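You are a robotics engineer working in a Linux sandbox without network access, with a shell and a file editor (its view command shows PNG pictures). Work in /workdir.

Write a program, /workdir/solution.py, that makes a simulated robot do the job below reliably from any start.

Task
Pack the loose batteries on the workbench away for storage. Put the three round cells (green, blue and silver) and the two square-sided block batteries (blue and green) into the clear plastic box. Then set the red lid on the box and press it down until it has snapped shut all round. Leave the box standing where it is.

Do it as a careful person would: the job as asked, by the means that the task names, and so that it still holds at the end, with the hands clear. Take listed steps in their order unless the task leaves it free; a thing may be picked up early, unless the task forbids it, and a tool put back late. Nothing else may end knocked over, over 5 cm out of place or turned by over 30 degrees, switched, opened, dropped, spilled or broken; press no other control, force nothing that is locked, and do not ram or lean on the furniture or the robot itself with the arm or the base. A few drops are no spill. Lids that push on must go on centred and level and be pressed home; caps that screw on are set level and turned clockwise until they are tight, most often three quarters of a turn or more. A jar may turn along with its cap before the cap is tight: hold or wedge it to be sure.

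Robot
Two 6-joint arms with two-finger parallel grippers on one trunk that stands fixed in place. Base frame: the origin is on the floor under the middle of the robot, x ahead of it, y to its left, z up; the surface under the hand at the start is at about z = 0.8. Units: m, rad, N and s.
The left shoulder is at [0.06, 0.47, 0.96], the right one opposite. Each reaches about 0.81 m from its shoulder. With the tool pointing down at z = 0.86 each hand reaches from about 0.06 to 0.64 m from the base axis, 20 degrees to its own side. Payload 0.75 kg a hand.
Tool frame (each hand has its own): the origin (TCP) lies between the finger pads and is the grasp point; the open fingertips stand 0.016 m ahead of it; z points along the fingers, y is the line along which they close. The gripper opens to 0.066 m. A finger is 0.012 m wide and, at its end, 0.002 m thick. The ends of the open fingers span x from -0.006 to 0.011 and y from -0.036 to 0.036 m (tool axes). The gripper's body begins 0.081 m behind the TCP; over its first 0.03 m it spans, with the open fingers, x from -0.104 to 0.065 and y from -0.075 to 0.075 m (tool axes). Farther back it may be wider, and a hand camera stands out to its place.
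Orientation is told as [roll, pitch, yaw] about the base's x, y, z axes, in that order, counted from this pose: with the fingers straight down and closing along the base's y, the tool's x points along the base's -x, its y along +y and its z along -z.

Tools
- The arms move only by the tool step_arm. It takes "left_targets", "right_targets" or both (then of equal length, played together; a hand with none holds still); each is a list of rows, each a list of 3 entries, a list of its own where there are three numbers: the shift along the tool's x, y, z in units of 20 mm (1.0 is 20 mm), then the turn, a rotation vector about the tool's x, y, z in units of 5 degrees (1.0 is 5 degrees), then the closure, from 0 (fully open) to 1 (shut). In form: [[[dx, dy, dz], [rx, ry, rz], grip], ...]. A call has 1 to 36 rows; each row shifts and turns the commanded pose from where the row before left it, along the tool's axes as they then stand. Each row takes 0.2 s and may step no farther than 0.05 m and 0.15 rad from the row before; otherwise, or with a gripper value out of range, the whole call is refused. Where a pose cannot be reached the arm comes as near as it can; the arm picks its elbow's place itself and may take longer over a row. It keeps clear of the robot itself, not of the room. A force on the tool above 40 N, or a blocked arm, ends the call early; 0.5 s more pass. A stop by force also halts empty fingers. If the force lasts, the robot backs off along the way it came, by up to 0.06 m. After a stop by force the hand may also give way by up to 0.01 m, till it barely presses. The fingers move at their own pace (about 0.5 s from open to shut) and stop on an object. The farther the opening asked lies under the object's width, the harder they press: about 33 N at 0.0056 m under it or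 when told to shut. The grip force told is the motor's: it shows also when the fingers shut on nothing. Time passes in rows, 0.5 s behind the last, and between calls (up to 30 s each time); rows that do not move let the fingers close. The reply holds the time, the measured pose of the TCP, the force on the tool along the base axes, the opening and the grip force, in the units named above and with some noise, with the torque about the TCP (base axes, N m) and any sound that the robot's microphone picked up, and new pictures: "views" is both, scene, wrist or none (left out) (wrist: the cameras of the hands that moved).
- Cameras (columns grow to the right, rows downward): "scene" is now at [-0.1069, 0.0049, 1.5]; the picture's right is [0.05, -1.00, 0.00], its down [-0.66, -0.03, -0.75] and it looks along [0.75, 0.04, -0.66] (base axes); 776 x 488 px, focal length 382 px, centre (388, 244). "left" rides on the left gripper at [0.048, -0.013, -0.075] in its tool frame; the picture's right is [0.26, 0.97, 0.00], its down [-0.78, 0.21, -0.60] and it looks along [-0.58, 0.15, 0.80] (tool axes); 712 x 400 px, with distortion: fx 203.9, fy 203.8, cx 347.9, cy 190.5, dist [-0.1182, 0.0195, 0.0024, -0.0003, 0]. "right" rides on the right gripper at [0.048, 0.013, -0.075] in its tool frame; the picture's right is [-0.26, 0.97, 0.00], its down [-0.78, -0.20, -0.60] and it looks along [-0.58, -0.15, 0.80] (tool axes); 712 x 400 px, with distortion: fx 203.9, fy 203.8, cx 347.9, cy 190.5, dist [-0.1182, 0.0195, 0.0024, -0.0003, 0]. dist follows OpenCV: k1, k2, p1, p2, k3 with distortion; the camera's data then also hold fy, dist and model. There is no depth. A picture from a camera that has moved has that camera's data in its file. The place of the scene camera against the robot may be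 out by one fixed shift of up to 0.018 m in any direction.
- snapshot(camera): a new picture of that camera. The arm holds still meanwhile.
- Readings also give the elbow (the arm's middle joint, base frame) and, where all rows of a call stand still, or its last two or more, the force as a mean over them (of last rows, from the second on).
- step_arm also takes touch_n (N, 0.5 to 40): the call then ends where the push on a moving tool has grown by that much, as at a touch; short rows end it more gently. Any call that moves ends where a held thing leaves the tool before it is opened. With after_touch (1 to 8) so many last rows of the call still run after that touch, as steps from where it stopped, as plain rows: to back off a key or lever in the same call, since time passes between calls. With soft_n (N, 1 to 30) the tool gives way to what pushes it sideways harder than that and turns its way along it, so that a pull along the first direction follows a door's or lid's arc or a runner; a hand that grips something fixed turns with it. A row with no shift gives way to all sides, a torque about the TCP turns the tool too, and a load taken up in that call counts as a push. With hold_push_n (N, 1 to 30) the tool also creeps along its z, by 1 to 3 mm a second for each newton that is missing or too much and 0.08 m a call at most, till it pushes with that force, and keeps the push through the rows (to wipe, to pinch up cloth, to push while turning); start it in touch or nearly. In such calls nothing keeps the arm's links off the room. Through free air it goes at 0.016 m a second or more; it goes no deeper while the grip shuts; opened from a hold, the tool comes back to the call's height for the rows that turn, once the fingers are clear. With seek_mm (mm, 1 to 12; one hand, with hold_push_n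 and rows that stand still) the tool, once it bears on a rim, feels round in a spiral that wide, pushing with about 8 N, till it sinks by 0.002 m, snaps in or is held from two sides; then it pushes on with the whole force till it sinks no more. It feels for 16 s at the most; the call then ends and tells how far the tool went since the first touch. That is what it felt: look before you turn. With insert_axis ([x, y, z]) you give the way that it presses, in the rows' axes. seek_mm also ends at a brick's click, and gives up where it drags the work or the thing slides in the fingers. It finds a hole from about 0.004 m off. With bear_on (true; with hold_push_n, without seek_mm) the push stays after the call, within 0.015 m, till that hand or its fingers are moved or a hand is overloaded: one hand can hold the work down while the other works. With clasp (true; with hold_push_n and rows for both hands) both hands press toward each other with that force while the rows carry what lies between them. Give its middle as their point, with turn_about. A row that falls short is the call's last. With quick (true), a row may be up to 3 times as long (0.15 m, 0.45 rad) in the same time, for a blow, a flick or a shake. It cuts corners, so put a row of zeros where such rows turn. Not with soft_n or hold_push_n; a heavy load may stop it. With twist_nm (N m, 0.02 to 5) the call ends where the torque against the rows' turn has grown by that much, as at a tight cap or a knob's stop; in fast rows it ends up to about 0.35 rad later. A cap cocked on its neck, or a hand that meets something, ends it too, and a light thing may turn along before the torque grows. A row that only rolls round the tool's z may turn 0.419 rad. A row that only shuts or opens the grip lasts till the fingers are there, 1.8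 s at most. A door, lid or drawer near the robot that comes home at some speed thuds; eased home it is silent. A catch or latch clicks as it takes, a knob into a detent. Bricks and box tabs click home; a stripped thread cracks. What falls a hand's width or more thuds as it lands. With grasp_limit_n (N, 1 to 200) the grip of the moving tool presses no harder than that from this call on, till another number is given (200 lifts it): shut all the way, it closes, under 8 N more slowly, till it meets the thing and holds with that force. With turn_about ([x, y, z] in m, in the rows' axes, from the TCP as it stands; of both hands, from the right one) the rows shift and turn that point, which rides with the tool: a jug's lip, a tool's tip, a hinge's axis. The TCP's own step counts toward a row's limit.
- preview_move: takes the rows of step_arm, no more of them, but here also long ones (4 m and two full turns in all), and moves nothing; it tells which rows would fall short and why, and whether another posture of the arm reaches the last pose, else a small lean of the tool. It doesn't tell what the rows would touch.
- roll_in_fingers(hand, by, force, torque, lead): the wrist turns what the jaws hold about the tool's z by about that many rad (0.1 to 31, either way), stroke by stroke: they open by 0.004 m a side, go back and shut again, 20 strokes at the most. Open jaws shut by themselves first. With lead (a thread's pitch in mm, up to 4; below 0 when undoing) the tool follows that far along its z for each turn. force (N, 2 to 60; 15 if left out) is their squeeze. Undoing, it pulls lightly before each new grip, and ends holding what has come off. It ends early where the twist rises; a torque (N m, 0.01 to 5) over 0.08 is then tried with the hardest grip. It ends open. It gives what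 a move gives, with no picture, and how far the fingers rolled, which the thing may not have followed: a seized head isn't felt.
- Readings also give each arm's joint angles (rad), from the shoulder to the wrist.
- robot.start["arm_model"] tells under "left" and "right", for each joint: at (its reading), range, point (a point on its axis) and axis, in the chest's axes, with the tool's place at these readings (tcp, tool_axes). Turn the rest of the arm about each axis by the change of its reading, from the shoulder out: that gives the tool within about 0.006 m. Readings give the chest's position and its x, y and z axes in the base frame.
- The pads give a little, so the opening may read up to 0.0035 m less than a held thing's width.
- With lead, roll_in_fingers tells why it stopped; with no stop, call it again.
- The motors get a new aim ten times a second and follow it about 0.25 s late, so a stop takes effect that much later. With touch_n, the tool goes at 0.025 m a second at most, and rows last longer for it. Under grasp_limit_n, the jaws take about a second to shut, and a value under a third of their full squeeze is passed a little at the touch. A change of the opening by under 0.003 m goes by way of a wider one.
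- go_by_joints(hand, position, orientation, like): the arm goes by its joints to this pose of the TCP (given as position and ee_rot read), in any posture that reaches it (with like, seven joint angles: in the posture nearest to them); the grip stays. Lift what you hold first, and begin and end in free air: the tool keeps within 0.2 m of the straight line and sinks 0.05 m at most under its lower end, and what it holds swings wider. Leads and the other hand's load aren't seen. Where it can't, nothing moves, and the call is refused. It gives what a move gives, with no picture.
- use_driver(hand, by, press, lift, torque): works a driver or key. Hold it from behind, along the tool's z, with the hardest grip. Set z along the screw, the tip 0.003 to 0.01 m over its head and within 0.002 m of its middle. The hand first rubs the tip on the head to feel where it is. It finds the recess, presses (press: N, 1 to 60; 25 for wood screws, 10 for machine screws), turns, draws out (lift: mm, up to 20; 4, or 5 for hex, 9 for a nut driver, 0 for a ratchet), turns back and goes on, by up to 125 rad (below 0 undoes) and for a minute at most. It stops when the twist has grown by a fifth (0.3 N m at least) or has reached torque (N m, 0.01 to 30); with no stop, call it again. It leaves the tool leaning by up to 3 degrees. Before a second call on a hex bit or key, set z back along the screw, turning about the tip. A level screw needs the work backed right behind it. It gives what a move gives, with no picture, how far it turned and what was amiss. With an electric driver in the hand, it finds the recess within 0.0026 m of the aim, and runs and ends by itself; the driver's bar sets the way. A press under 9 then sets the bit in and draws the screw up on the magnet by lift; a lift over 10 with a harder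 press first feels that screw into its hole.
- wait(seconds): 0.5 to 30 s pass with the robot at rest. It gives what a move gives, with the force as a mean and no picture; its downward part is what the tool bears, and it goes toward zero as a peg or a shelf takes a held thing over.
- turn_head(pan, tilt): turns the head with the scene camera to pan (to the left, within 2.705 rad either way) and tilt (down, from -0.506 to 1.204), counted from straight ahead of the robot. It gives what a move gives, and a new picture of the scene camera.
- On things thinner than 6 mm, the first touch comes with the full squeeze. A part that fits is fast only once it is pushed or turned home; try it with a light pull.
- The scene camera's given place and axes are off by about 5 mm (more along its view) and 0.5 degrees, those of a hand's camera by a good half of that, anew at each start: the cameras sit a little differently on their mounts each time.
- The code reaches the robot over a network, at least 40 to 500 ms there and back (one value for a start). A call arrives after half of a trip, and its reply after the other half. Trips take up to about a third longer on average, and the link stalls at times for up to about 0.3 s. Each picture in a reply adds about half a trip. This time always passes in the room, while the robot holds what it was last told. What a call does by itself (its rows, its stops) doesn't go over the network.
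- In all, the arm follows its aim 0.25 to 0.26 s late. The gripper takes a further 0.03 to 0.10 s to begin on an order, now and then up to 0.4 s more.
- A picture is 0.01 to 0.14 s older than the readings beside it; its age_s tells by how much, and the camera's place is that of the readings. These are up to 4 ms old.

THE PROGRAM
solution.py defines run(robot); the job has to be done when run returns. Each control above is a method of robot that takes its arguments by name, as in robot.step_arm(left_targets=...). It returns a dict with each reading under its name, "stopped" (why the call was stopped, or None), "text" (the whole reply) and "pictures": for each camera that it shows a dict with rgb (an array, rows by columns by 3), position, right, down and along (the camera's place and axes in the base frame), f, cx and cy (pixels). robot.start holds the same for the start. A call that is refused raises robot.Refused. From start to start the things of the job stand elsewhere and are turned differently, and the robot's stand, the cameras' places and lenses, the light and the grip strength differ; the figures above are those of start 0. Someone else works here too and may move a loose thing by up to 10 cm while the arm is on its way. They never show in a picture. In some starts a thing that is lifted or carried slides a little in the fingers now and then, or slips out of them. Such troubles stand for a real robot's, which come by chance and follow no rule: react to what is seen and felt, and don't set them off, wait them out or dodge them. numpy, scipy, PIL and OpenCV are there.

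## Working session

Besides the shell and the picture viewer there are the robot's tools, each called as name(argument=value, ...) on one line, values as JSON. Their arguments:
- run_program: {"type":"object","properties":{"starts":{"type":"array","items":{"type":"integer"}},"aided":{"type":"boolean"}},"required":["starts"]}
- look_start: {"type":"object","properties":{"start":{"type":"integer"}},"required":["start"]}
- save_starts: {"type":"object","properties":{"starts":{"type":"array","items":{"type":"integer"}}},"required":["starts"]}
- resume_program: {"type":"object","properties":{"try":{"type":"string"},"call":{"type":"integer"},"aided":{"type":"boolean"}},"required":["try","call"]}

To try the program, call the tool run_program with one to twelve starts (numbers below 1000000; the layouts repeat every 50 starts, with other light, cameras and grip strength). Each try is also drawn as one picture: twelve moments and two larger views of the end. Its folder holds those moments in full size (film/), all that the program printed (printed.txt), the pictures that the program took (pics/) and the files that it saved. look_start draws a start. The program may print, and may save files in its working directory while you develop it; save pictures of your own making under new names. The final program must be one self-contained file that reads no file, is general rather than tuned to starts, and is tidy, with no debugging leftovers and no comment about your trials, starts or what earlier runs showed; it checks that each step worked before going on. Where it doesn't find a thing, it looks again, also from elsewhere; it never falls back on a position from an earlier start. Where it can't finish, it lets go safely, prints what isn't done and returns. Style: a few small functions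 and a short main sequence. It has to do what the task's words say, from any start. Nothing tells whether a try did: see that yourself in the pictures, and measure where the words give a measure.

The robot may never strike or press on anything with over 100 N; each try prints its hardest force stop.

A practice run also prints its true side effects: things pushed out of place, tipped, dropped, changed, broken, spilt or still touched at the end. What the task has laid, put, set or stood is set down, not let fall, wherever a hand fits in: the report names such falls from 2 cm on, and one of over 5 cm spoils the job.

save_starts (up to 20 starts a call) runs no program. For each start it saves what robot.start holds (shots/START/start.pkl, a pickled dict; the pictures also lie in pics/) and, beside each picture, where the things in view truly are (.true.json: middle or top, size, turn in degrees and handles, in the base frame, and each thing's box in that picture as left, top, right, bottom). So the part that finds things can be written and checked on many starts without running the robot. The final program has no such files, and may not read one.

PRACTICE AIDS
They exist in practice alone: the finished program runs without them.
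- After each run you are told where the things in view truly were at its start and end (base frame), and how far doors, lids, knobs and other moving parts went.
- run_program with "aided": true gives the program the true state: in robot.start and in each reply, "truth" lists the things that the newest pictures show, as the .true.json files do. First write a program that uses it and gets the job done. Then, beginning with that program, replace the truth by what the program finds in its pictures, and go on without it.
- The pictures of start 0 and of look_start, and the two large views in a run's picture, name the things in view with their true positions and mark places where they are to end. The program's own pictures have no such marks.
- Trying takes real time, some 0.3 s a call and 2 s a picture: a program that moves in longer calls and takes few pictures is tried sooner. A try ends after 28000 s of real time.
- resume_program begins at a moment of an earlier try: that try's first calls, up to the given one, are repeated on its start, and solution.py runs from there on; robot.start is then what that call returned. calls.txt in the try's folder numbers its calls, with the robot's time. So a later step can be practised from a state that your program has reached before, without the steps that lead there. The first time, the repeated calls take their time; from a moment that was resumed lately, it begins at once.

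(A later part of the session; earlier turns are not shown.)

View /workdir/v/a.png

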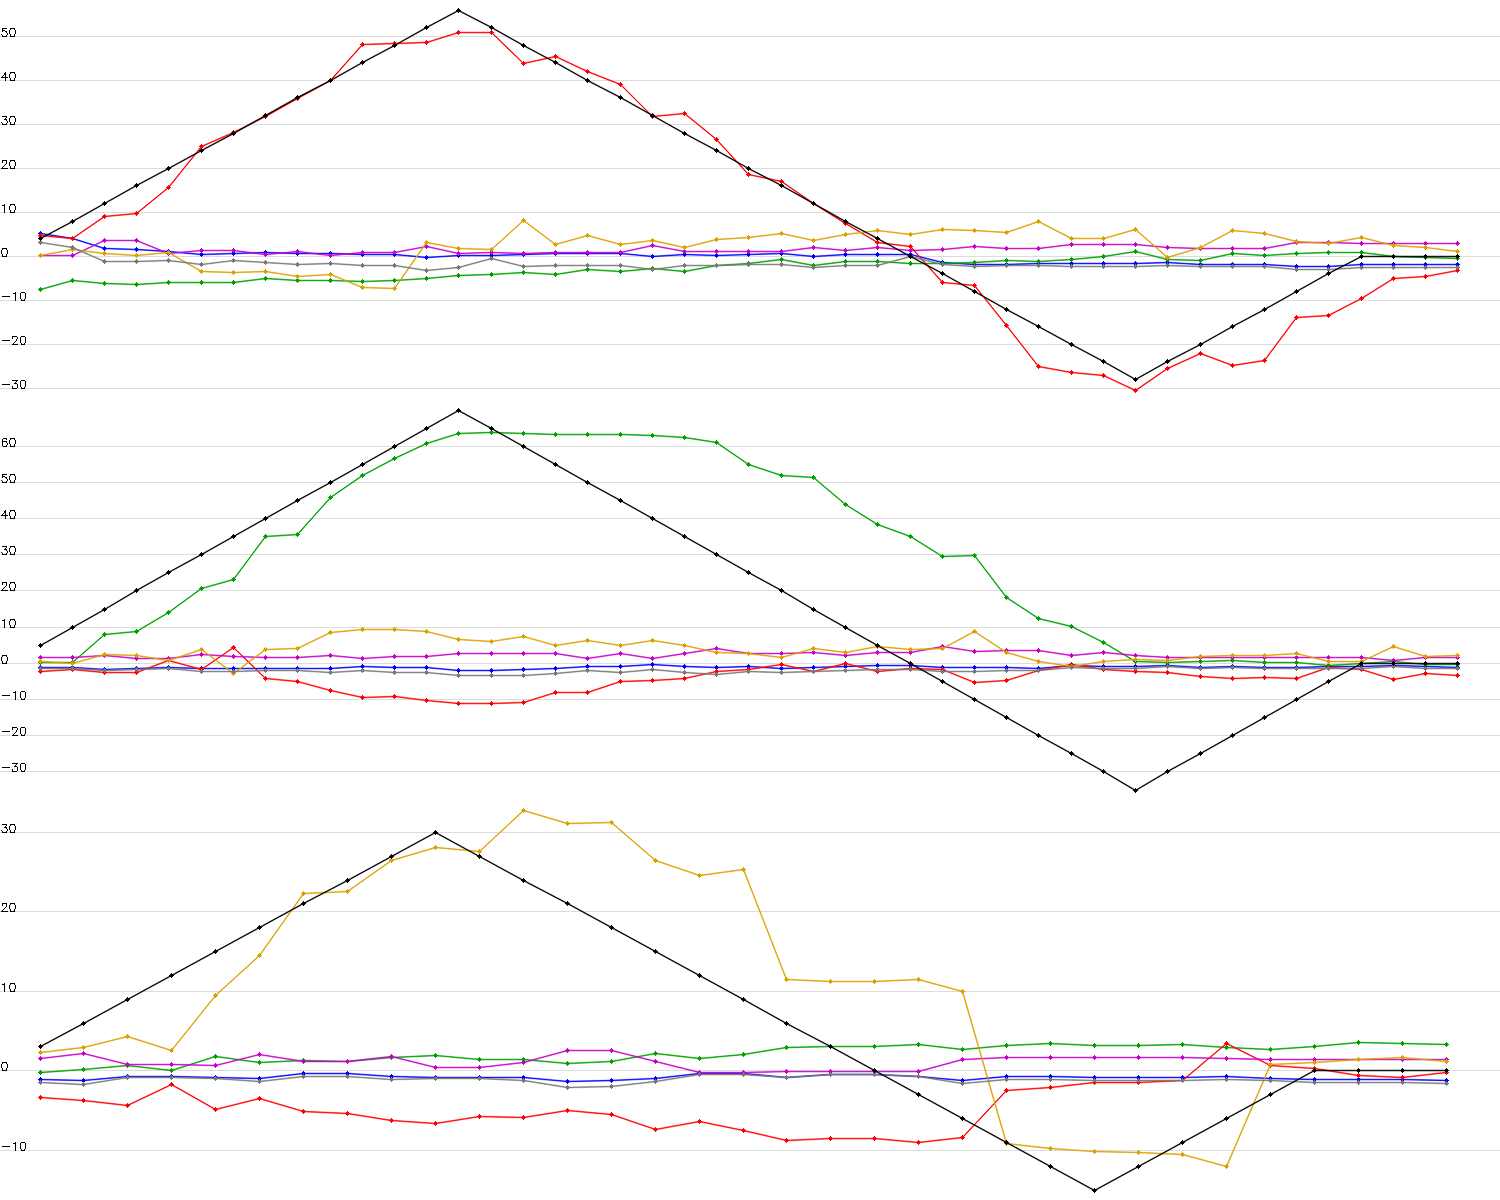

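```bash
cd /workdir && ls && cat kin.py dev.py cam.py
```

```text
__pycache__
cam.py
crop.py
dev.py
edge.py
f1.py
f2.py
g1.py
g2.py
g3.py
gt.pkl
h1.py
kin.py
mont.py
mounts.pkl
ov.py
pics
plot.py
runs
shapes.py
shots
solution.py
start0
tab.py
v
import numpy as np
from scipy.spatial.transform import Rotation as Rot
R_DOWN=np.diag([-1.,1.,-1.])
def rv(v): return Rot.from_rotvec(v).as_matrix()
def lg(R): return Rot.from_matrix(R).as_rotvec()
def rz(a): return rv([0,0,a])
def read_pose(r,h):
    return np.array(r[h+'_position'],float), Rot.from_euler('xyz',r[h+'_ee_rot']).as_matrix()@R_DOWN
class Chain:
    def __init__(s,start,h):
        m=start['arm_model'][h]; k=[0,1,3,4,5,6]
        A=np.array(start['chest axes']).T; c=np.array(start['chest position'])
        s.at=np.array(m['at'])[k]; s.ax=np.array(m['axis'])[k]@A.T; s.ax/=np.linalg.norm(s.ax,axis=1)[:,None]
        s.pt=np.array(m['point'])[k]@A.T+c; s.rng=np.array(m['range'])[k]
        s.tcp=A@m['tcp']+c; s.R=Rot.from_matrix(A@np.array(m['tool_axes']).T).as_matrix()
    def fk(s,q,full=False):
        R=np.eye(3);t=np.zeros(3);ax=[];pt=[]
        for i in range(6):
            ax.append(R@s.ax[i]);pt.append(R@s.pt[i]+t)
            Ri=rv(s.ax[i]*(q[i]-s.at[i]))
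            t=t+R@(s.pt[i]-Ri@s.pt[i]);R=R@Ri
        p=R@s.tcp+t
        if full:
            ax=np.array(ax);pt=np.array(pt)
            return p,R@s.R,np.vstack([np.cross(ax,p-pt).T,ax.T]),pt
        return p,R@s.R
    def ik(s,p,R,q0,it=60):
        q=np.array(q0,float)
        for _ in range(it):
            pp,RR,J,_=s.fk(q,True)
            e=np.r_[p-pp,0.2*lg(R@RR.T)]
            if np.linalg.norm(e)<1e-4: return q,True
            J=J.copy();J[3:]*=0.2
            d=J.T@np.linalg.solve(J@J.T+1e-4*np.eye(6),e)
            q=np.clip(q+d*min(1,0.4/np.abs(d).max()),s.rng[:,0],s.rng[:,1])
        return q,False
def q6(r,h): return np.array(r[h+'_joint angles'])[[0,1,3,4,5,6]]
def frame(z,y):
    z=np.array(z,float);z/=np.linalg.norm(z);y=np.array(y,float);y=y-z*(y@z);y/=np.linalg.norm(y)
    return np.c_[np.cross(y,z),y,z]
import numpy as np,pickle
from kin import *
np.set_printoptions(precision=4,suppress=True,linewidth=200)
LOG=[]
import builtins
def print(*a):
    with open("log.txt","a") as f: builtins.print(*a,file=f)
class Arm:
    def __init__(s,robot,h):
        s.robot=robot;s.h=h;s.r=robot.start;s.p,s.R=read_pose(s.r,h);s.g=1-s.r[h+'_width']/0.066
        if s.r[h+'_grip_force']>3: s.g=1
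        s.g=min(1,max(0,s.g))
        s.chain=Chain(pickle.load(open('/workdir/shots/0/start.pkl','rb')),h)
    def pose(s): return read_pose(s.r,s.h)
    def rows(s,p,R,g,step=0.04,turn=0.14):
        p=np.array(p,float);w=lg(s.R.T@R);d=p-s.p
        n=max(1,int(np.ceil(max(np.linalg.norm(d)/step,np.linalg.norm(w)/turn))))
        out=[]
        for i in range(n):
            out.append([(s.R.T@d/n/0.02).tolist(),(np.degrees(w/n)/5).tolist(),float(g)]);s.R=s.R@rv(w/n)
        s.p=p;s.g=g
        return out
    def send(s,rows,**k):
        for i in range(0,len(rows),36):
            s.r=s.robot.step_arm(**{s.h+'_targets':rows[i:i+36]},**k)
            if s.r['stopped']: break
        return s.r
    def go(s,p=None,R=None,g=None,step=0.04,say=True,**k):
        r=s.send(s.rows(s.p if p is None else p,s.R if R is None else R,s.g if g is None else g,step),**k)
        if say: s.say()
        return r
    def exact(s,p,R=None,n=2):
        R=s.R if R is None else R;p=np.array(p,float)
        for i in range(n):
            pp,RR=s.pose()
            s.go(s.p+0.9*(p-pp),rv(0.9*lg(R@RR.T))@s.R)
    def say(s,tag=''):
        p,R=s.pose();r=s.r;h=s.h
        extra=[l for l in r['text'].split('\n') if not l.startswith(('time','left_','right_','chest','head','left joints','right joints'))]
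        print(tag,h[0],r['time'],'p',p,'e',((p-s.p)*1e3).round(1),np.degrees(lg(R@s.R.T)).round(1),'F',r[h+'_contact_force'],'q',q6(r,h).round(2),'w',r[h+'_width'],r[h+'_grip_force'],r['stopped'] or '',extra or '')
    def joints(s,p,R,like=None):
        e=Rot.from_matrix(R@R_DOWN.T).as_euler('xyz')
        k={} if like is None else dict(like=[like[0],like[1],0,*like[2:]])
        s.r=s.robot.go_by_joints(hand=s.h,position=list(map(float,p)),orientation=e.tolist(),**k);s.p,s.R=s.pose();s.say("J")
def snap(robot,cam,r,tag=''):
    o=robot.snapshot(camera=cam)
    LOG.append(dict(cam=cam,pic=o['pictures'][cam],r={k:v for k,v in r.items() if k!='pictures'},truth=o.get('truth'),tag=tag))
    pickle.dump(LOG,open('log.pkl','wb'))
    return o
def aim(az,lean,roll=0):
    """tool leaning by lean from straight down toward azimuth az; roll 0: camera on the upper/outer side"""
    return rz(az)@rv([0,-lean,0])@np.diag([1.,-1,-1])@rz(roll)
def hand_pts(w=0.066):
    P=[]
    for s in(-1,1):
        for x in(-1,1):
            P+=[[x*.006,s*(w/2+.002),.016],[x*.022,s*(w/2+.028),-.045],[x*.03,s*.075,-.081],[x*.03,s*.075,-.11],[x*.04,s*.04,-.23]]
        P+=[[-.104,s*.022,-.10],[-.104,s*.022,-.15],[.066,s*.025,-.07]]
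    return np.array(P)
def path_ok(A,p,R):
    q=q6(A.r,A.h);w=lg(A.R.T@R)
    for t in np.linspace(0,1,13)[1:]:
        pp=A.p+(p-A.p)*t;RR=A.R@rv(w*t)
        q2,ok=A.chain.ik(pp,RR,q,25)
        H=hand_pts()@RR.T+pp
        if not ok or abs(q2-q).max()>0.6 or q2[2]<0.5 or abs(q2[4])<0.3 or H[:,2].min()<0.90 or (H[H[:,0]>0.58,2]<1.03).any() or (np.minimum(q2-A.chain.rng[:,0],A.chain.rng[:,1]-q2)<0.1).any(): return False
        q=q2
    return True
import numpy as np,cv2
class Cam:
    def __init__(s,pic):
        s.rgb=pic['rgb'];s.p=np.array(pic['position'],float)
        u,_,v=np.linalg.svd(np.c_[pic['right'],pic['down'],pic['along']]);s.R=u@v
        s.K=np.array([[pic['f'],0,pic['cx']],[0,pic.get('fy',pic['f']),pic['cy']],[0,0,1.]]);s.dist=np.array(pic.get('dist',np.zeros(5)),float)
    def pix(s,X):
        x=X[...,0]/X[...,2];y=X[...,1]/X[...,2];r=x*x+y*y;k1,k2,p1,p2,k3=s.dist
        g=1+k1*r+k2*r*r+k3*r**3
        return np.stack([(x*g+2*p1*x*y+p2*(r+2*x*x))*s.K[0,0]+s.K[0,2],(y*g+p1*(r+2*y*y)+2*p2*x*y)*s.K[1,1]+s.K[1,2]],-1)
    def proj(s,P): return s.pix((np.asarray(P,float)-s.p)@s.R)
    def ray(s,uv):
        n=cv2.undistortPointsIter(np.asarray(uv,float).reshape(-1,1,2),s.K,s.dist,None,None,(3,50,1e-9)).reshape(-1,2)
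        return np.c_[n,np.ones(len(n))]
```

```bash
cd /workdir && cat edge.py shapes.py f2.py g1.py g2.py tab.py ov.py; cat solution.py
```

```text
import numpy as np,cv2
from scipy.ndimage import gaussian_filter1d
from scipy.optimize import least_squares
def sample(img,uv):
    uv=uv.astype(np.float32)
    return cv2.remap(img,uv[...,0],uv[...,1],cv2.INTER_LINEAR,borderMode=cv2.BORDER_REPLICATE)
def find_edges(ch,uv,n,reach,signed=True):
    """offset along n of the steepest fall of ch; strength"""
    s=np.arange(-reach-2,reach+2.01,0.5)
    prof=sample(ch,uv[:,None]+n[:,None]*s[None,:,None])
    g=-gaussian_filter1d(prof,1.4,axis=1,order=1,mode='nearest')*2
    if g.ndim==3: g=np.linalg.norm(g,axis=2)
    elif not signed: g=np.abs(g)
    k=np.argmax((g*np.exp(-0.5*(s/(reach))**2))[:,4:-4],1)+4;i=np.arange(len(k))
    a,b,c=g[i,k-1],g[i,k],g[i,k+1]
    peak=(b>=a)&(b>=c)
    off=s[k]+0.25*np.clip((c-a)/np.maximum(2*b-a-c,1e-6),-1,1)
    H,W=ch.shape[:2];ins=(uv[:,0]>3)&(uv[:,0]<W-4)&(uv[:,1]>3)&(uv[:,1]<H-4)
    return off,b*peak*ins
import numpy as np
from kin import rv,rz,lg
def ring(a,b,r,z,n=7):
    t=np.linspace(0,np.pi/2,n);P=[]
    for k,(sx,sy) in enumerate(((1,1),(-1,1),(-1,-1),(1,-1))):
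        u=t+k*np.pi/2;P.append(np.c_[sx*(a-r)+r*np.cos(u),sy*(b-r)+r*np.sin(u),np.full(n,z)])
    return np.vstack(P)
def dense(P,step=0.004):
    Q=[]
    for a,b in zip(P,np.roll(P,-1,0)):
        n=max(1,int(np.ceil(np.linalg.norm(b-a)/step)));Q+= [a+(b-a)*i/n for i in range(n)]
    return np.array(Q)
def wire(t):
    n=t['name'];c=np.array([*t['centre'][:2],0]);
    if n=='lid': L=[ring(.085,.049,.022,z) for z in (.842,.859)]
    elif 'spares box' in n: L=[ring(.081,.045,.022,.861),ring(.068,.033,.015,.8)]
    elif 'block' in n: L=[ring(.013,.009,.002,z,2) for z in (.8,.845)]
    elif 'cell' in n: L=[ring(.007,.025,.001,.807,2)]
    elif 'nut' in n or 'washer' in n: L=[ring(.005,.005,.005,.803,2)]
    elif 'board' in n: L=[ring(t['size'][0]/2,t['size'][1]/2,.001,.804,2)]
    else: return []
    return [dense(l)@rz(np.radians(t['yaw'])).T+c for l in L]
from cam import *
from kin import *
from edge import *
import pickle,scipy.sparse as sp
np.set_printoptions(precision=2,suppress=True,linewidth=200)
views=[];keys=[]
def add(key,pic,r,h):
    c=Cam(pic);p,R=read_pose(r,h);c.p=R.T@(c.p-p);c.R=R.T@c.R;c.w=r[h+'_width'];c.h=h
    if key not in keys: keys.append(key)
    c.k=keys.index(key);g=c.rgb.max(2).astype(np.float32);c.ch=-g;c.ch0=-np.minimum(g,np.percentile(g,80)*0.55);views.append(c)
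for s in range(20):
    d=pickle.load(open(f'shots/{s}/start.pkl','rb'))
    for h in('left','right'): add((s,h),d['pictures'][h],d,h)
for s in(0,1,2,4):
    for l in pickle.load(open(f'runs/005_start{s}/log.pkl','rb')):
        if l['tag']=='finger': add((s,l['cam']),l['pic'],l['r'],l['cam'])
for h in('left','right'):
    V=[v for v in views if v.h==h];p=np.mean([v.p for v in V],0);R=Rot.from_matrix([v.R for v in V]).mean().as_matrix()
    print(h,(p*1e3).round(2),R.T.round(4).tolist())
    for v in V: v.p,v.R=p,R
# tip z, tip xP, tip xM, tip y in, tip y out, ridge x,y at -30, back edge x,y at -50, bulge x,z,r,yout
S0=np.array([15,6,-5,0,1,19,15,-16,0,21,-52,7,20.])
def model(S,v,cp):
    zt,xp,xm,yi,yo,xr,yr,xb,yb,bx,bz,br,by=S/1e3;out=[]
    for s in(-1,1):
        def seg(a,b,n,flip):
            a=np.array(a);b=np.array(b);a[1]=s*(a[1]+v.w/2);b[1]=s*(b[1]+v.w/2)
            t=(np.arange(n)+.7)/(n+.4);P=a+(b-a)*t[:,None];out.append((P,P+(b-a)*0.01*flip*s))
        seg([xp,yo,zt],[xr,yr,-.03],14,1)
        if v.w>0.04 or (v.w>0.015 and s*v.p[1]<0):
            seg([xm,yi,zt],[xb,yb,-.05],14,-1)
            seg([xp-.002,yi,zt],[xm+.002,yi,zt],2,-1)
        a=np.radians(np.linspace(-25,25,6));f=lambda a:np.c_[bx+br*np.cos(a),np.full(6,s*(by+v.w/2)),bz+br*np.sin(a)]
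        out.append((f(a),f(a-0.01*s)))
        d=np.array([cp[0]-bx,cp[2]-bz]);a=np.arctan2(d[1],d[0])+np.arccos(br/np.linalg.norm(d));x,z=bx+br*np.cos(a),bz+br*np.sin(a)
        seg([x,.013,z],[x,by-.003,z],3,1)
    return np.vstack([o[0] for o in out]),np.vstack([o[1] for o in out])
def proj(S,v,m):
    cp=v.p+m[:3]/1e3;R=rv(np.radians(m[3:]))@v.R;P,Q=model(S,v,cp)
    u=v.pix((P-cp)@R);t=v.pix((Q-cp)@R)-u;t/=np.linalg.norm(t,axis=1)[:,None]
    return u,np.c_[t[:,1],-t[:,0]]
M=np.zeros((len(keys),6));S=S0.copy();sig=np.array([2,2,2,.3,.3,.3])
for it,reach in enumerate([25,15,10,8,5,4,3,3,2,2,2]):
    n=len(S);H=np.zeros((n+M.size,)*2);g=np.zeros(n+M.size);rs=[]
    for v in views:
        u,nn=proj(S,v,M[v.k]);off,st=find_edges(v.ch0 if reach>4 else v.ch,u,nn,reach);w=(st>8)/(1+(off/(reach/5))**2)/max(.4,reach/5)**2
        J=[]
        for i in range(n+6):
            d=np.zeros(n+6);d[i]=1e-3;J.append(((proj(S+d[:n],v,M[v.k]+d[n:])[0]-u)*nn).sum(1)/1e-3)
        J=np.array(J).T;ix=np.r_[np.arange(n),n+6*v.k+np.arange(6)]
        H[np.ix_(ix,ix)]+=J.T@(J*w[:,None]);g[ix]+=J.T@(w*off);rs+=list(off[st>8])
    pr=np.r_[np.full(n,1/9.),np.tile(1/sig**2,len(M))];H+=np.diag(pr);g-=pr*np.r_[S-S0,M.ravel()]
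    d=np.linalg.solve(H,g);S+=d[:n];M+=d[n:].reshape(-1,6)
    print(reach,np.median(np.abs(rs)).round(2),S)
print(np.sqrt(np.diag(np.linalg.inv(H)))[:n+12]);print(M.std(0),M.mean(0));print(M[:10]);print(np.linalg.norm(M[:,:3],axis=1))
pickle.dump(dict(zip(keys,M)),open('mounts.pkl','wb'))
ims=[]
for v in [views[i] for i in(0,3,41,43)]:
    im=cv2.resize(v.rgb[...,::-1],None,fx=2,fy=2);u,nn=proj(S,v,M[v.k])
    for a,b in zip(u*2+.5,nn): cv2.line(im,tuple(a.round().astype(int)),tuple((a+6*b).round().astype(int)),(0,255,255))
    ims.append(im[250:700,180:1230])
cv2.imwrite('v/a.png',np.vstack(ims[1:3]))
from cam import *
from kin import *
from edge import *
from shapes import ring
import pickle,sys
from tab import truth
np.set_printoptions(precision=2,suppress=True,linewidth=200)
NOM={'left':([48.11,-12.78,-74.11],[[0.2567, 0.9665, -0.0002], [-0.7757, 0.2059, -0.5966], [-0.5765, 0.1533, 0.8026]]),'right':([48.23,12.72,-74.76],[[-0.2554, 0.9668, -0.0004], [-0.7759, -0.2052, -0.5966], [-0.5769, -0.1521, 0.8025]])}
MO=pickle.load(open('mounts.pkl','rb'))
def mount(s,h):
    m=MO[s,h];return (np.array(NOM[h][0])+m[:3])/1e3,rv(np.radians(m[3:]))@Rot.from_matrix(np.array(NOM[h][1]).T).as_matrix()
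def hull(P,eye):
    D=P-eye;D=D/np.linalg.norm(D,axis=1)[:,None];m=D.mean(0);F=frame(m,[0.3,0.5,0.1]);Q=D@F
    ix=cv2.convexHull((Q[:,:2]/Q[:,2:]).astype(np.float32)*1000,returnPoints=False)[:,0]
    return ix,D[ix]
def silhouette(P,eye,step):
    ix,D=hull(P,eye);L=np.linalg.norm(np.roll(D,-1,0)-D,axis=1);c=np.r_[0,np.cumsum(L)]
    s=np.arange(step/2,c[-1],step);k=np.searchsorted(c,s)-1;t=(s-c[k])/L[k]
    return ix[k],np.roll(ix,-1)[k],t[:,None]
def finger_mask(c,cp,cR,w):
    m=np.zeros(c.rgb.shape[:2],np.uint8)
    for s in(-1,1):
        for P in([[9,0,16],[-2,0,16],[9,2,16],[-2,2,16],[20,26,-42],[20,4,-42],[-26,5,-50],[-26,26,-50]],[[x,y,z] for y in(4,26) for x,z in((-26,-50),(18,-41),(24,-43),(28,-50),(26,-56),(22,-72),(-20,-72))]):
            P=np.array(P)/1e3;P[:,1]=s*(P[:,1]+w/2);a,b,t=silhouette(P,cp,0.02);X=(P[a]*(1-t)+P[b]*t-cp)@cR
            X[:,2]=np.maximum(X[:,2],np.hypot(X[:,0],X[:,1])/3)
            cv2.fillPoly(m,[c.pix(X).round().astype(np.int32)],1)
    m[-45:]=1
    return cv2.dilate(m,np.ones((9,9)))
# lid a,b,r,h,rho,taper, block a,b,r,h, cell r,l
G0=np.array([84.5,49,22,17,4,0.5,13,8.75,2,45,7,24.5])
def shape(n,G):
    a,b,r,h,rho,tp,ba,bb,br,bh,cr,cl=G/1e3
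    if n=='lid':
        return np.vstack([ring(a,b,r,.842)]+[ring(a-tp-d,b-tp-d,r-tp-d,.842+h-rho+rho*np.sin(t)) for t in np.radians([0,22,45,68,90]) for d in [rho*(1-np.cos(t))]])
    if n=='block': return np.vstack([ring(ba,bb,br,.8+z,3) for z in(0,bh)])
    t=np.linspace(0,2*np.pi,16,endpoint=False)
    return np.vstack([np.c_[cr*np.cos(t),np.full(16,y),.8068+cr*np.sin(t)] for y in(-cl,cl)])
def chans(rgb):
    f=rgb.astype(np.float32);v=f.reshape(-1,3)[::7];l=v.min(1);wh=np.median(v[l>np.percentile(l,75)],0);f=f/wh.astype(np.float32)*180
    r,g,b=f[...,0],f[...,1],f[...,2]
    return dict(red=r-(g+b)/2,green=g-(r+b)/2,blue=b-(r+g)/2,dark=-f.min(2),rgb=f,R=(r>1.7*g)&(r-g>35)&(r>1.7*b),G=(g>1.25*r)&(g>1.15*b)&(g-r>15),B=(b>1.4*r)&(b>1.15*g)&(b-r>20))
def objects(s):
    O=[];T=truth(s);bl=sorted([t for t in T if 'block' in t['name']],key=lambda t:-t['centre'][1])
    for t in T:
        n=t['name'];pose=(np.array([*t['centre'][:2],0]),rz(np.radians(t.get('yaw',0))))
        if n=='lid':O.append(('lid','red',pose))
        elif 'block' in n:O.append(('block','blue' if t is bl[0] else 'green',pose))
        elif 'cell' in n and 'silver' not in n:O.append(('cell',n.split()[0],pose))
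    return O
def campose(v,d):
    R=rv(np.radians(d[3:]))@v.tR;p=v.tp+d[:3]/1e3
    return p+R@v.mp,R@v.mR
def points(v,G):
    return [shape(n,G)@R.T+p for n,c,(p,R) in v.O]
def setup(v,G,d):
    cp,cR=campose(v,d);v.S=[]
    for P,(n,c,_) in zip(points(v,G),v.O):
        a,b,t=silhouette(P,cp,0.012);X=(P[a]*(1-t)+P[b]*t-cp)@cR;ok=X[:,2]>np.hypot(X[:,0],X[:,1])/2.2
        u=v.pix(X);ok&=(u>4).all(1)&(u<[707,395]).all(1);ui=np.clip(u,0,[711,399]).astype(int);ok&=v.fm[ui[:,1],ui[:,0]]==0
        v.S.append((a[ok],b[ok],t[ok]))
def proj(v,PP,d,dt=0):
    cp,cR=campose(v,d)
    return [v.pix((P[a]*(1-t-dt)+P[b]*(t+dt)-cp)@cR) for P,(a,b,t) in zip(PP,v.S)]
def measure(v,G,d,reach):
    setup(v,G,d);PP=points(v,G);U=proj(v,PP,d);U2=proj(v,PP,d,1e-3);out=[]
    for u,u2,(n,c,_) in zip(U,U2,v.O):
        if len(u)==0: out.append((u,u,u[:,0],u[:,0]));continue
        t=u2-u;t/=np.linalg.norm(t,axis=1)[:,None];nn=np.c_[t[:,1],-t[:,0]]
        off,st=find_edges(v.C[c if reach>3 else 'dark'],u,nn,reach)
        e=u+nn*off[:,None];M=v.C[c[0].upper()].astype(np.float32)
        ok=(st>6)&(sample(M,(e-2.5*nn)[None])[0]>.5)&(sample(v.C['rgb'],(e+2.5*nn)[None])[0].min(1)>75)
        out.append((u,nn,off,ok*1.))
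    return [np.concatenate(x) for x in zip(*out)]
def lin(v,G,d,reach,withG=False):
    u,nn,off,ok=measure(v,G,d,reach);sg=max(.4,reach/4);w=ok/(1+(off/sg)**2)/sg**2;PP=points(v,G);J=[]
    for i in range(6): J.append(((np.vstack(proj(v,PP,d+np.eye(6)[i]*1e-3))-u)*nn).sum(1)/1e-3)
    if withG:
        for i in range(len(G)): J.append(((np.vstack(proj(v,points(v,G+np.eye(len(G))[i]*1e-3),d))-u)*nn).sum(1)/1e-3)
    J=np.array(J).T;v.res=off[ok>0];v.dbg=(u,nn,off,ok)
    return J.T@(J*w[:,None]),J.T@(w*off)
PR=np.array([1/100]*3+[1/25]*3)
def load(s,run):
    V=[]
    for l in pickle.load(open(f'runs/{run}_start{s}/log.pkl','rb')):
        if l['tag']!='cal':continue
        v=Cam(l['pic']);v.h=l['cam'];v.r=l['r'];v.s=s;v.tp,v.tR=read_pose(v.r,v.h);v.mp,v.mR=mount(s,v.h);v.O=objects(s);v.C=chans(v.rgb);v.fm=finger_mask(v,v.mp,v.mR,v.r[v.h+'_width']);V.append(v)
    return V
def coarse(v,G):
    best=[];B={c:cv2.GaussianBlur(v.C[c[0].upper()].astype(np.float32),(0,0),3) for c in('red','green','blue')}
    setup(v,G,np.zeros(6));PP=points(v,G);U=proj(v,PP,np.zeros(6));U2=proj(v,PP,np.zeros(6),1e-3);N=[]
    for u,u2 in zip(U,U2): t=u2-u;t/=np.linalg.norm(t,axis=1)[:,None]+1e-12;N.append(np.c_[t[:,1],-t[:,0]])
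    g=np.arange(-6,6.1,1.5)
    for a in np.stack(np.meshgrid(g,g,g),-1).reshape(-1,3):
        d=np.r_[0,0,0,a];sc=0
        for u,n,(nm,c,_) in zip(proj(v,PP,d),N,v.O):
            if len(u): sc+=(sample(B[c],(u-4*n)[None])-sample(B[c],(u+4*n)[None])).sum()
        best.append((sc,tuple(d)))
    return np.array(max(best)[1])
if __name__=='__main__':
  out=[]
  for s in(0,1,2,4):
    V=load(s,'005');G=G0.copy()
    for v in V:
        v.d=coarse(v,G)
        for reach in(12,10,8,8,6,6,4,4,3,3):
            H,g=lin(v,G,v.d,reach);v.d=v.d+np.linalg.solve(H+np.diag(PR),g-PR*v.d)
    for it in range(5):
        HG=np.eye(len(G));gG=G0-G
        for v in V:
            H,g=lin(v,G,v.d,2,True);v.Hi=np.linalg.inv(H[:6,:6]+np.diag(PR));v.B=H[:6,6:];v.g=g[:6]-PR*v.d
            if np.median(np.abs(v.res))<0.6: HG=HG+H[6:,6:]-v.B.T@v.Hi@v.B;gG=gG+g[6:]-v.B.T@v.Hi@v.g
        dG=np.linalg.solve(HG,gG);G+=dG
        for v in V: v.d=v.d+v.Hi@(v.g-v.B@dG)
    print(s,G,np.median([np.median(np.abs(v.res)) for v in V]))
    for v in V:
        out.append(dict(s=s,h=v.h,r=v.r,d=v.d,cov=v.Hi,n=len(v.res),res=np.median(np.abs(v.res))))
        if s==0 and len(out)%3==0: print(v.h,v.d,np.sqrt(np.diag(v.Hi)),len(v.res),np.median(np.abs(v.res)).round(2),q6(v.r,v.h))
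    if s==0:
        ims=[]
        for v in V[::18]:
            im=cv2.resize(v.rgb[...,::-1],None,fx=2,fy=2)
            for a,o in zip(v.dbg[0]*2+.5,v.dbg[3]): cv2.circle(im,tuple(a.round().astype(int)),1,(0,255,255) if o else (255,0,255),-1)
            ims.append(im[:600,300:1100])
        cv2.imwrite('v/a.png',np.vstack([np.hstack(ims[:2]),np.hstack(ims[2:])]))
  pickle.dump(out,open('gt.pkl','wb'))
from kin import *
import pickle
np.set_printoptions(precision=2,suppress=True,linewidth=200)
O=pickle.load(open('gt.pkl','rb'));d0=pickle.load(open('shots/0/start.pkl','rb'))
def feats(o,c,kind):
    q=q6(o['r'],o['h']);p,R,J,pt=c.fk(q,True);J=J.copy();J[:3]*=1e3*np.pi/180
    F=[]
    if 'T' in kind: F.append(np.block([[R,np.zeros((3,3))],[np.zeros((3,3)),R]]))
    if 't' in kind: F.append(np.vstack([R,np.zeros((3,3))]))
    if 'r' in kind: F.append(np.vstack([np.zeros((3,3)),R]))
    if 'B' in kind: F.append(np.eye(6))
    if 'b' in kind: F.append(np.eye(6)[:,:3])
    if 'J' in kind: F.append(J)
    if 'j' in kind: F.append(np.vstack([0*J[:3],J[3:]]))
    if 'k' in kind: F.append(np.vstack([J[:3],0*J[3:]]))
    if 'G' in kind:
        com=[(pt[1]+pt[2])/2,(pt[2]+pt[4])/2,pt[4]*.5+p*.5];m=[.8,.75,.8]
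        tau=[sum(mm*np.cross(cc-pt[i],[0,0,-9.8])@J[3:,i] for mm,cc in zip(m[k:],com[k:])) for i,k in ((1,0),(2,1),(3,2),(4,2))]
        F.append(J[:,1:5]*tau)
    return np.hstack(F)
for s in(0,1,2,4):
  for h in('right','left'):
    c=Chain(d0,h);V=[o for o in O if o['s']==s and o['h']==h and o['res']<0.3 and o['n']>35]
    print('==',s,h,len(V))
    for kind in('JT','JTb','JTB','jkT','jkTb','JTbG'):
        A=[feats(o,c,kind) for o in V];W=[np.linalg.cholesky(np.linalg.inv(o['cov']+np.diag([.3,.3,.3,.08,.08,.08])**2)).T for o in V];w=np.ones(len(V))
        for it in range(5):
            AA=np.vstack([k*x@a for k,x,a in zip(w,W,A)]);b=np.concatenate([k*x@o['d'] for k,x,o in zip(w,W,V)])
            x=np.linalg.solve(AA.T@AA+np.eye(AA.shape[1])/25,AA.T@b);e=np.array([o['d']-a@x for o,a in zip(V,A)]);chi=np.array([np.linalg.norm(a@b) for a,b in zip(W,e)]);w=1/np.sqrt(1+(chi/4)**2)
        print(kind,np.median(chi).round(2),x)
import json,sys,glob,pickle
def truth(s):
    T={}
    for c in ('scene','left','right'):
        for t in json.load(open(f'shots/{s}/pics/000_{c}.true.json'))['things']:
            T[(t['name'],tuple(t['centre']))]=t
    return list(T.values())
if __name__=='__main__':
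  for s in map(int,sys.argv[1:]):
    d=pickle.load(open(f'shots/{s}/start.pkl','rb'))
    print('==',s,d['head pan, tilt'],d['pictures']['scene']['position'],d['pictures']['scene']['f'],d['pictures']['left']['f'],d['pictures']['left']['dist'],d['left_position'],d['right_position'])
    for t in truth(s):
        if any(k in t['name'] for k in ('cell','batt','lid','box','dish')):
            print('   ',t['name'][:14].ljust(14),t['centre'],t.get('size'),t.get('yaw'),t.get('tilt'),t.get('foot_top_z'))
from cam import *
from shapes import *
def overlay(c,T,s=2):
    im=cv2.resize(c.rgb[...,::-1],None,fx=s,fy=s,interpolation=cv2.INTER_CUBIC)
    for t in T:
        for l in wire(t):
            X=(l-c.p)@c.R
            if (X[:,2]<0.01).any() or (np.abs(X[:,:2]/X[:,2:])>2.5).any(): continue
            cv2.polylines(im,[(((c.pix(X)+.5)*s-.5)*16).astype(np.int32)],True,(0,255,255),1,cv2.LINE_AA,4)
    return im
if __name__=='__main__':
    import pickle
    from tab import truth
    ims=[]
    for s in range(6):
        d=pickle.load(open(f'shots/{s}/start.pkl','rb'))
        ims.append(np.hstack([overlay(Cam(d['pictures'][h]),truth(s),2)[60:560,x:x+760] for h,x in (('left',80),('right',400))]))
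    cv2.imwrite('v/a.png',np.vstack(ims[:3]))
import sys
sys.path.insert(0,'/workdir')
from dev import *
D=np.radians
def run(robot):
    a=Arm(robot,'right');a.chain=Chain(robot.start,'right');out=[]
    a.go([0.42,-0.12,0.92],R_DOWN);q0,ok=a.chain.ik(a.p,a.R,q6(a.r,a.h))
    for j,st,n in ((2,0.004,14),(1,0.005,14),(4,0.003,10)):
        for t in np.r_[1:n,n:-n//2:-1,-n//2:1,0,0,0]*st:
                q=q0+t*np.eye(6)[j];pp,RR=a.chain.fk(q);a.go(pp,RR,say=False)
                pm,Rm=a.pose();_,_,J,_=a.chain.fk(q,True);e=np.linalg.solve(J,np.r_[pm-pp,lg(Rm@RR.T)])
                out.append((j,t,q,e,a.r))
    pickle.dump(out,open('out.pkl','wb'))
```

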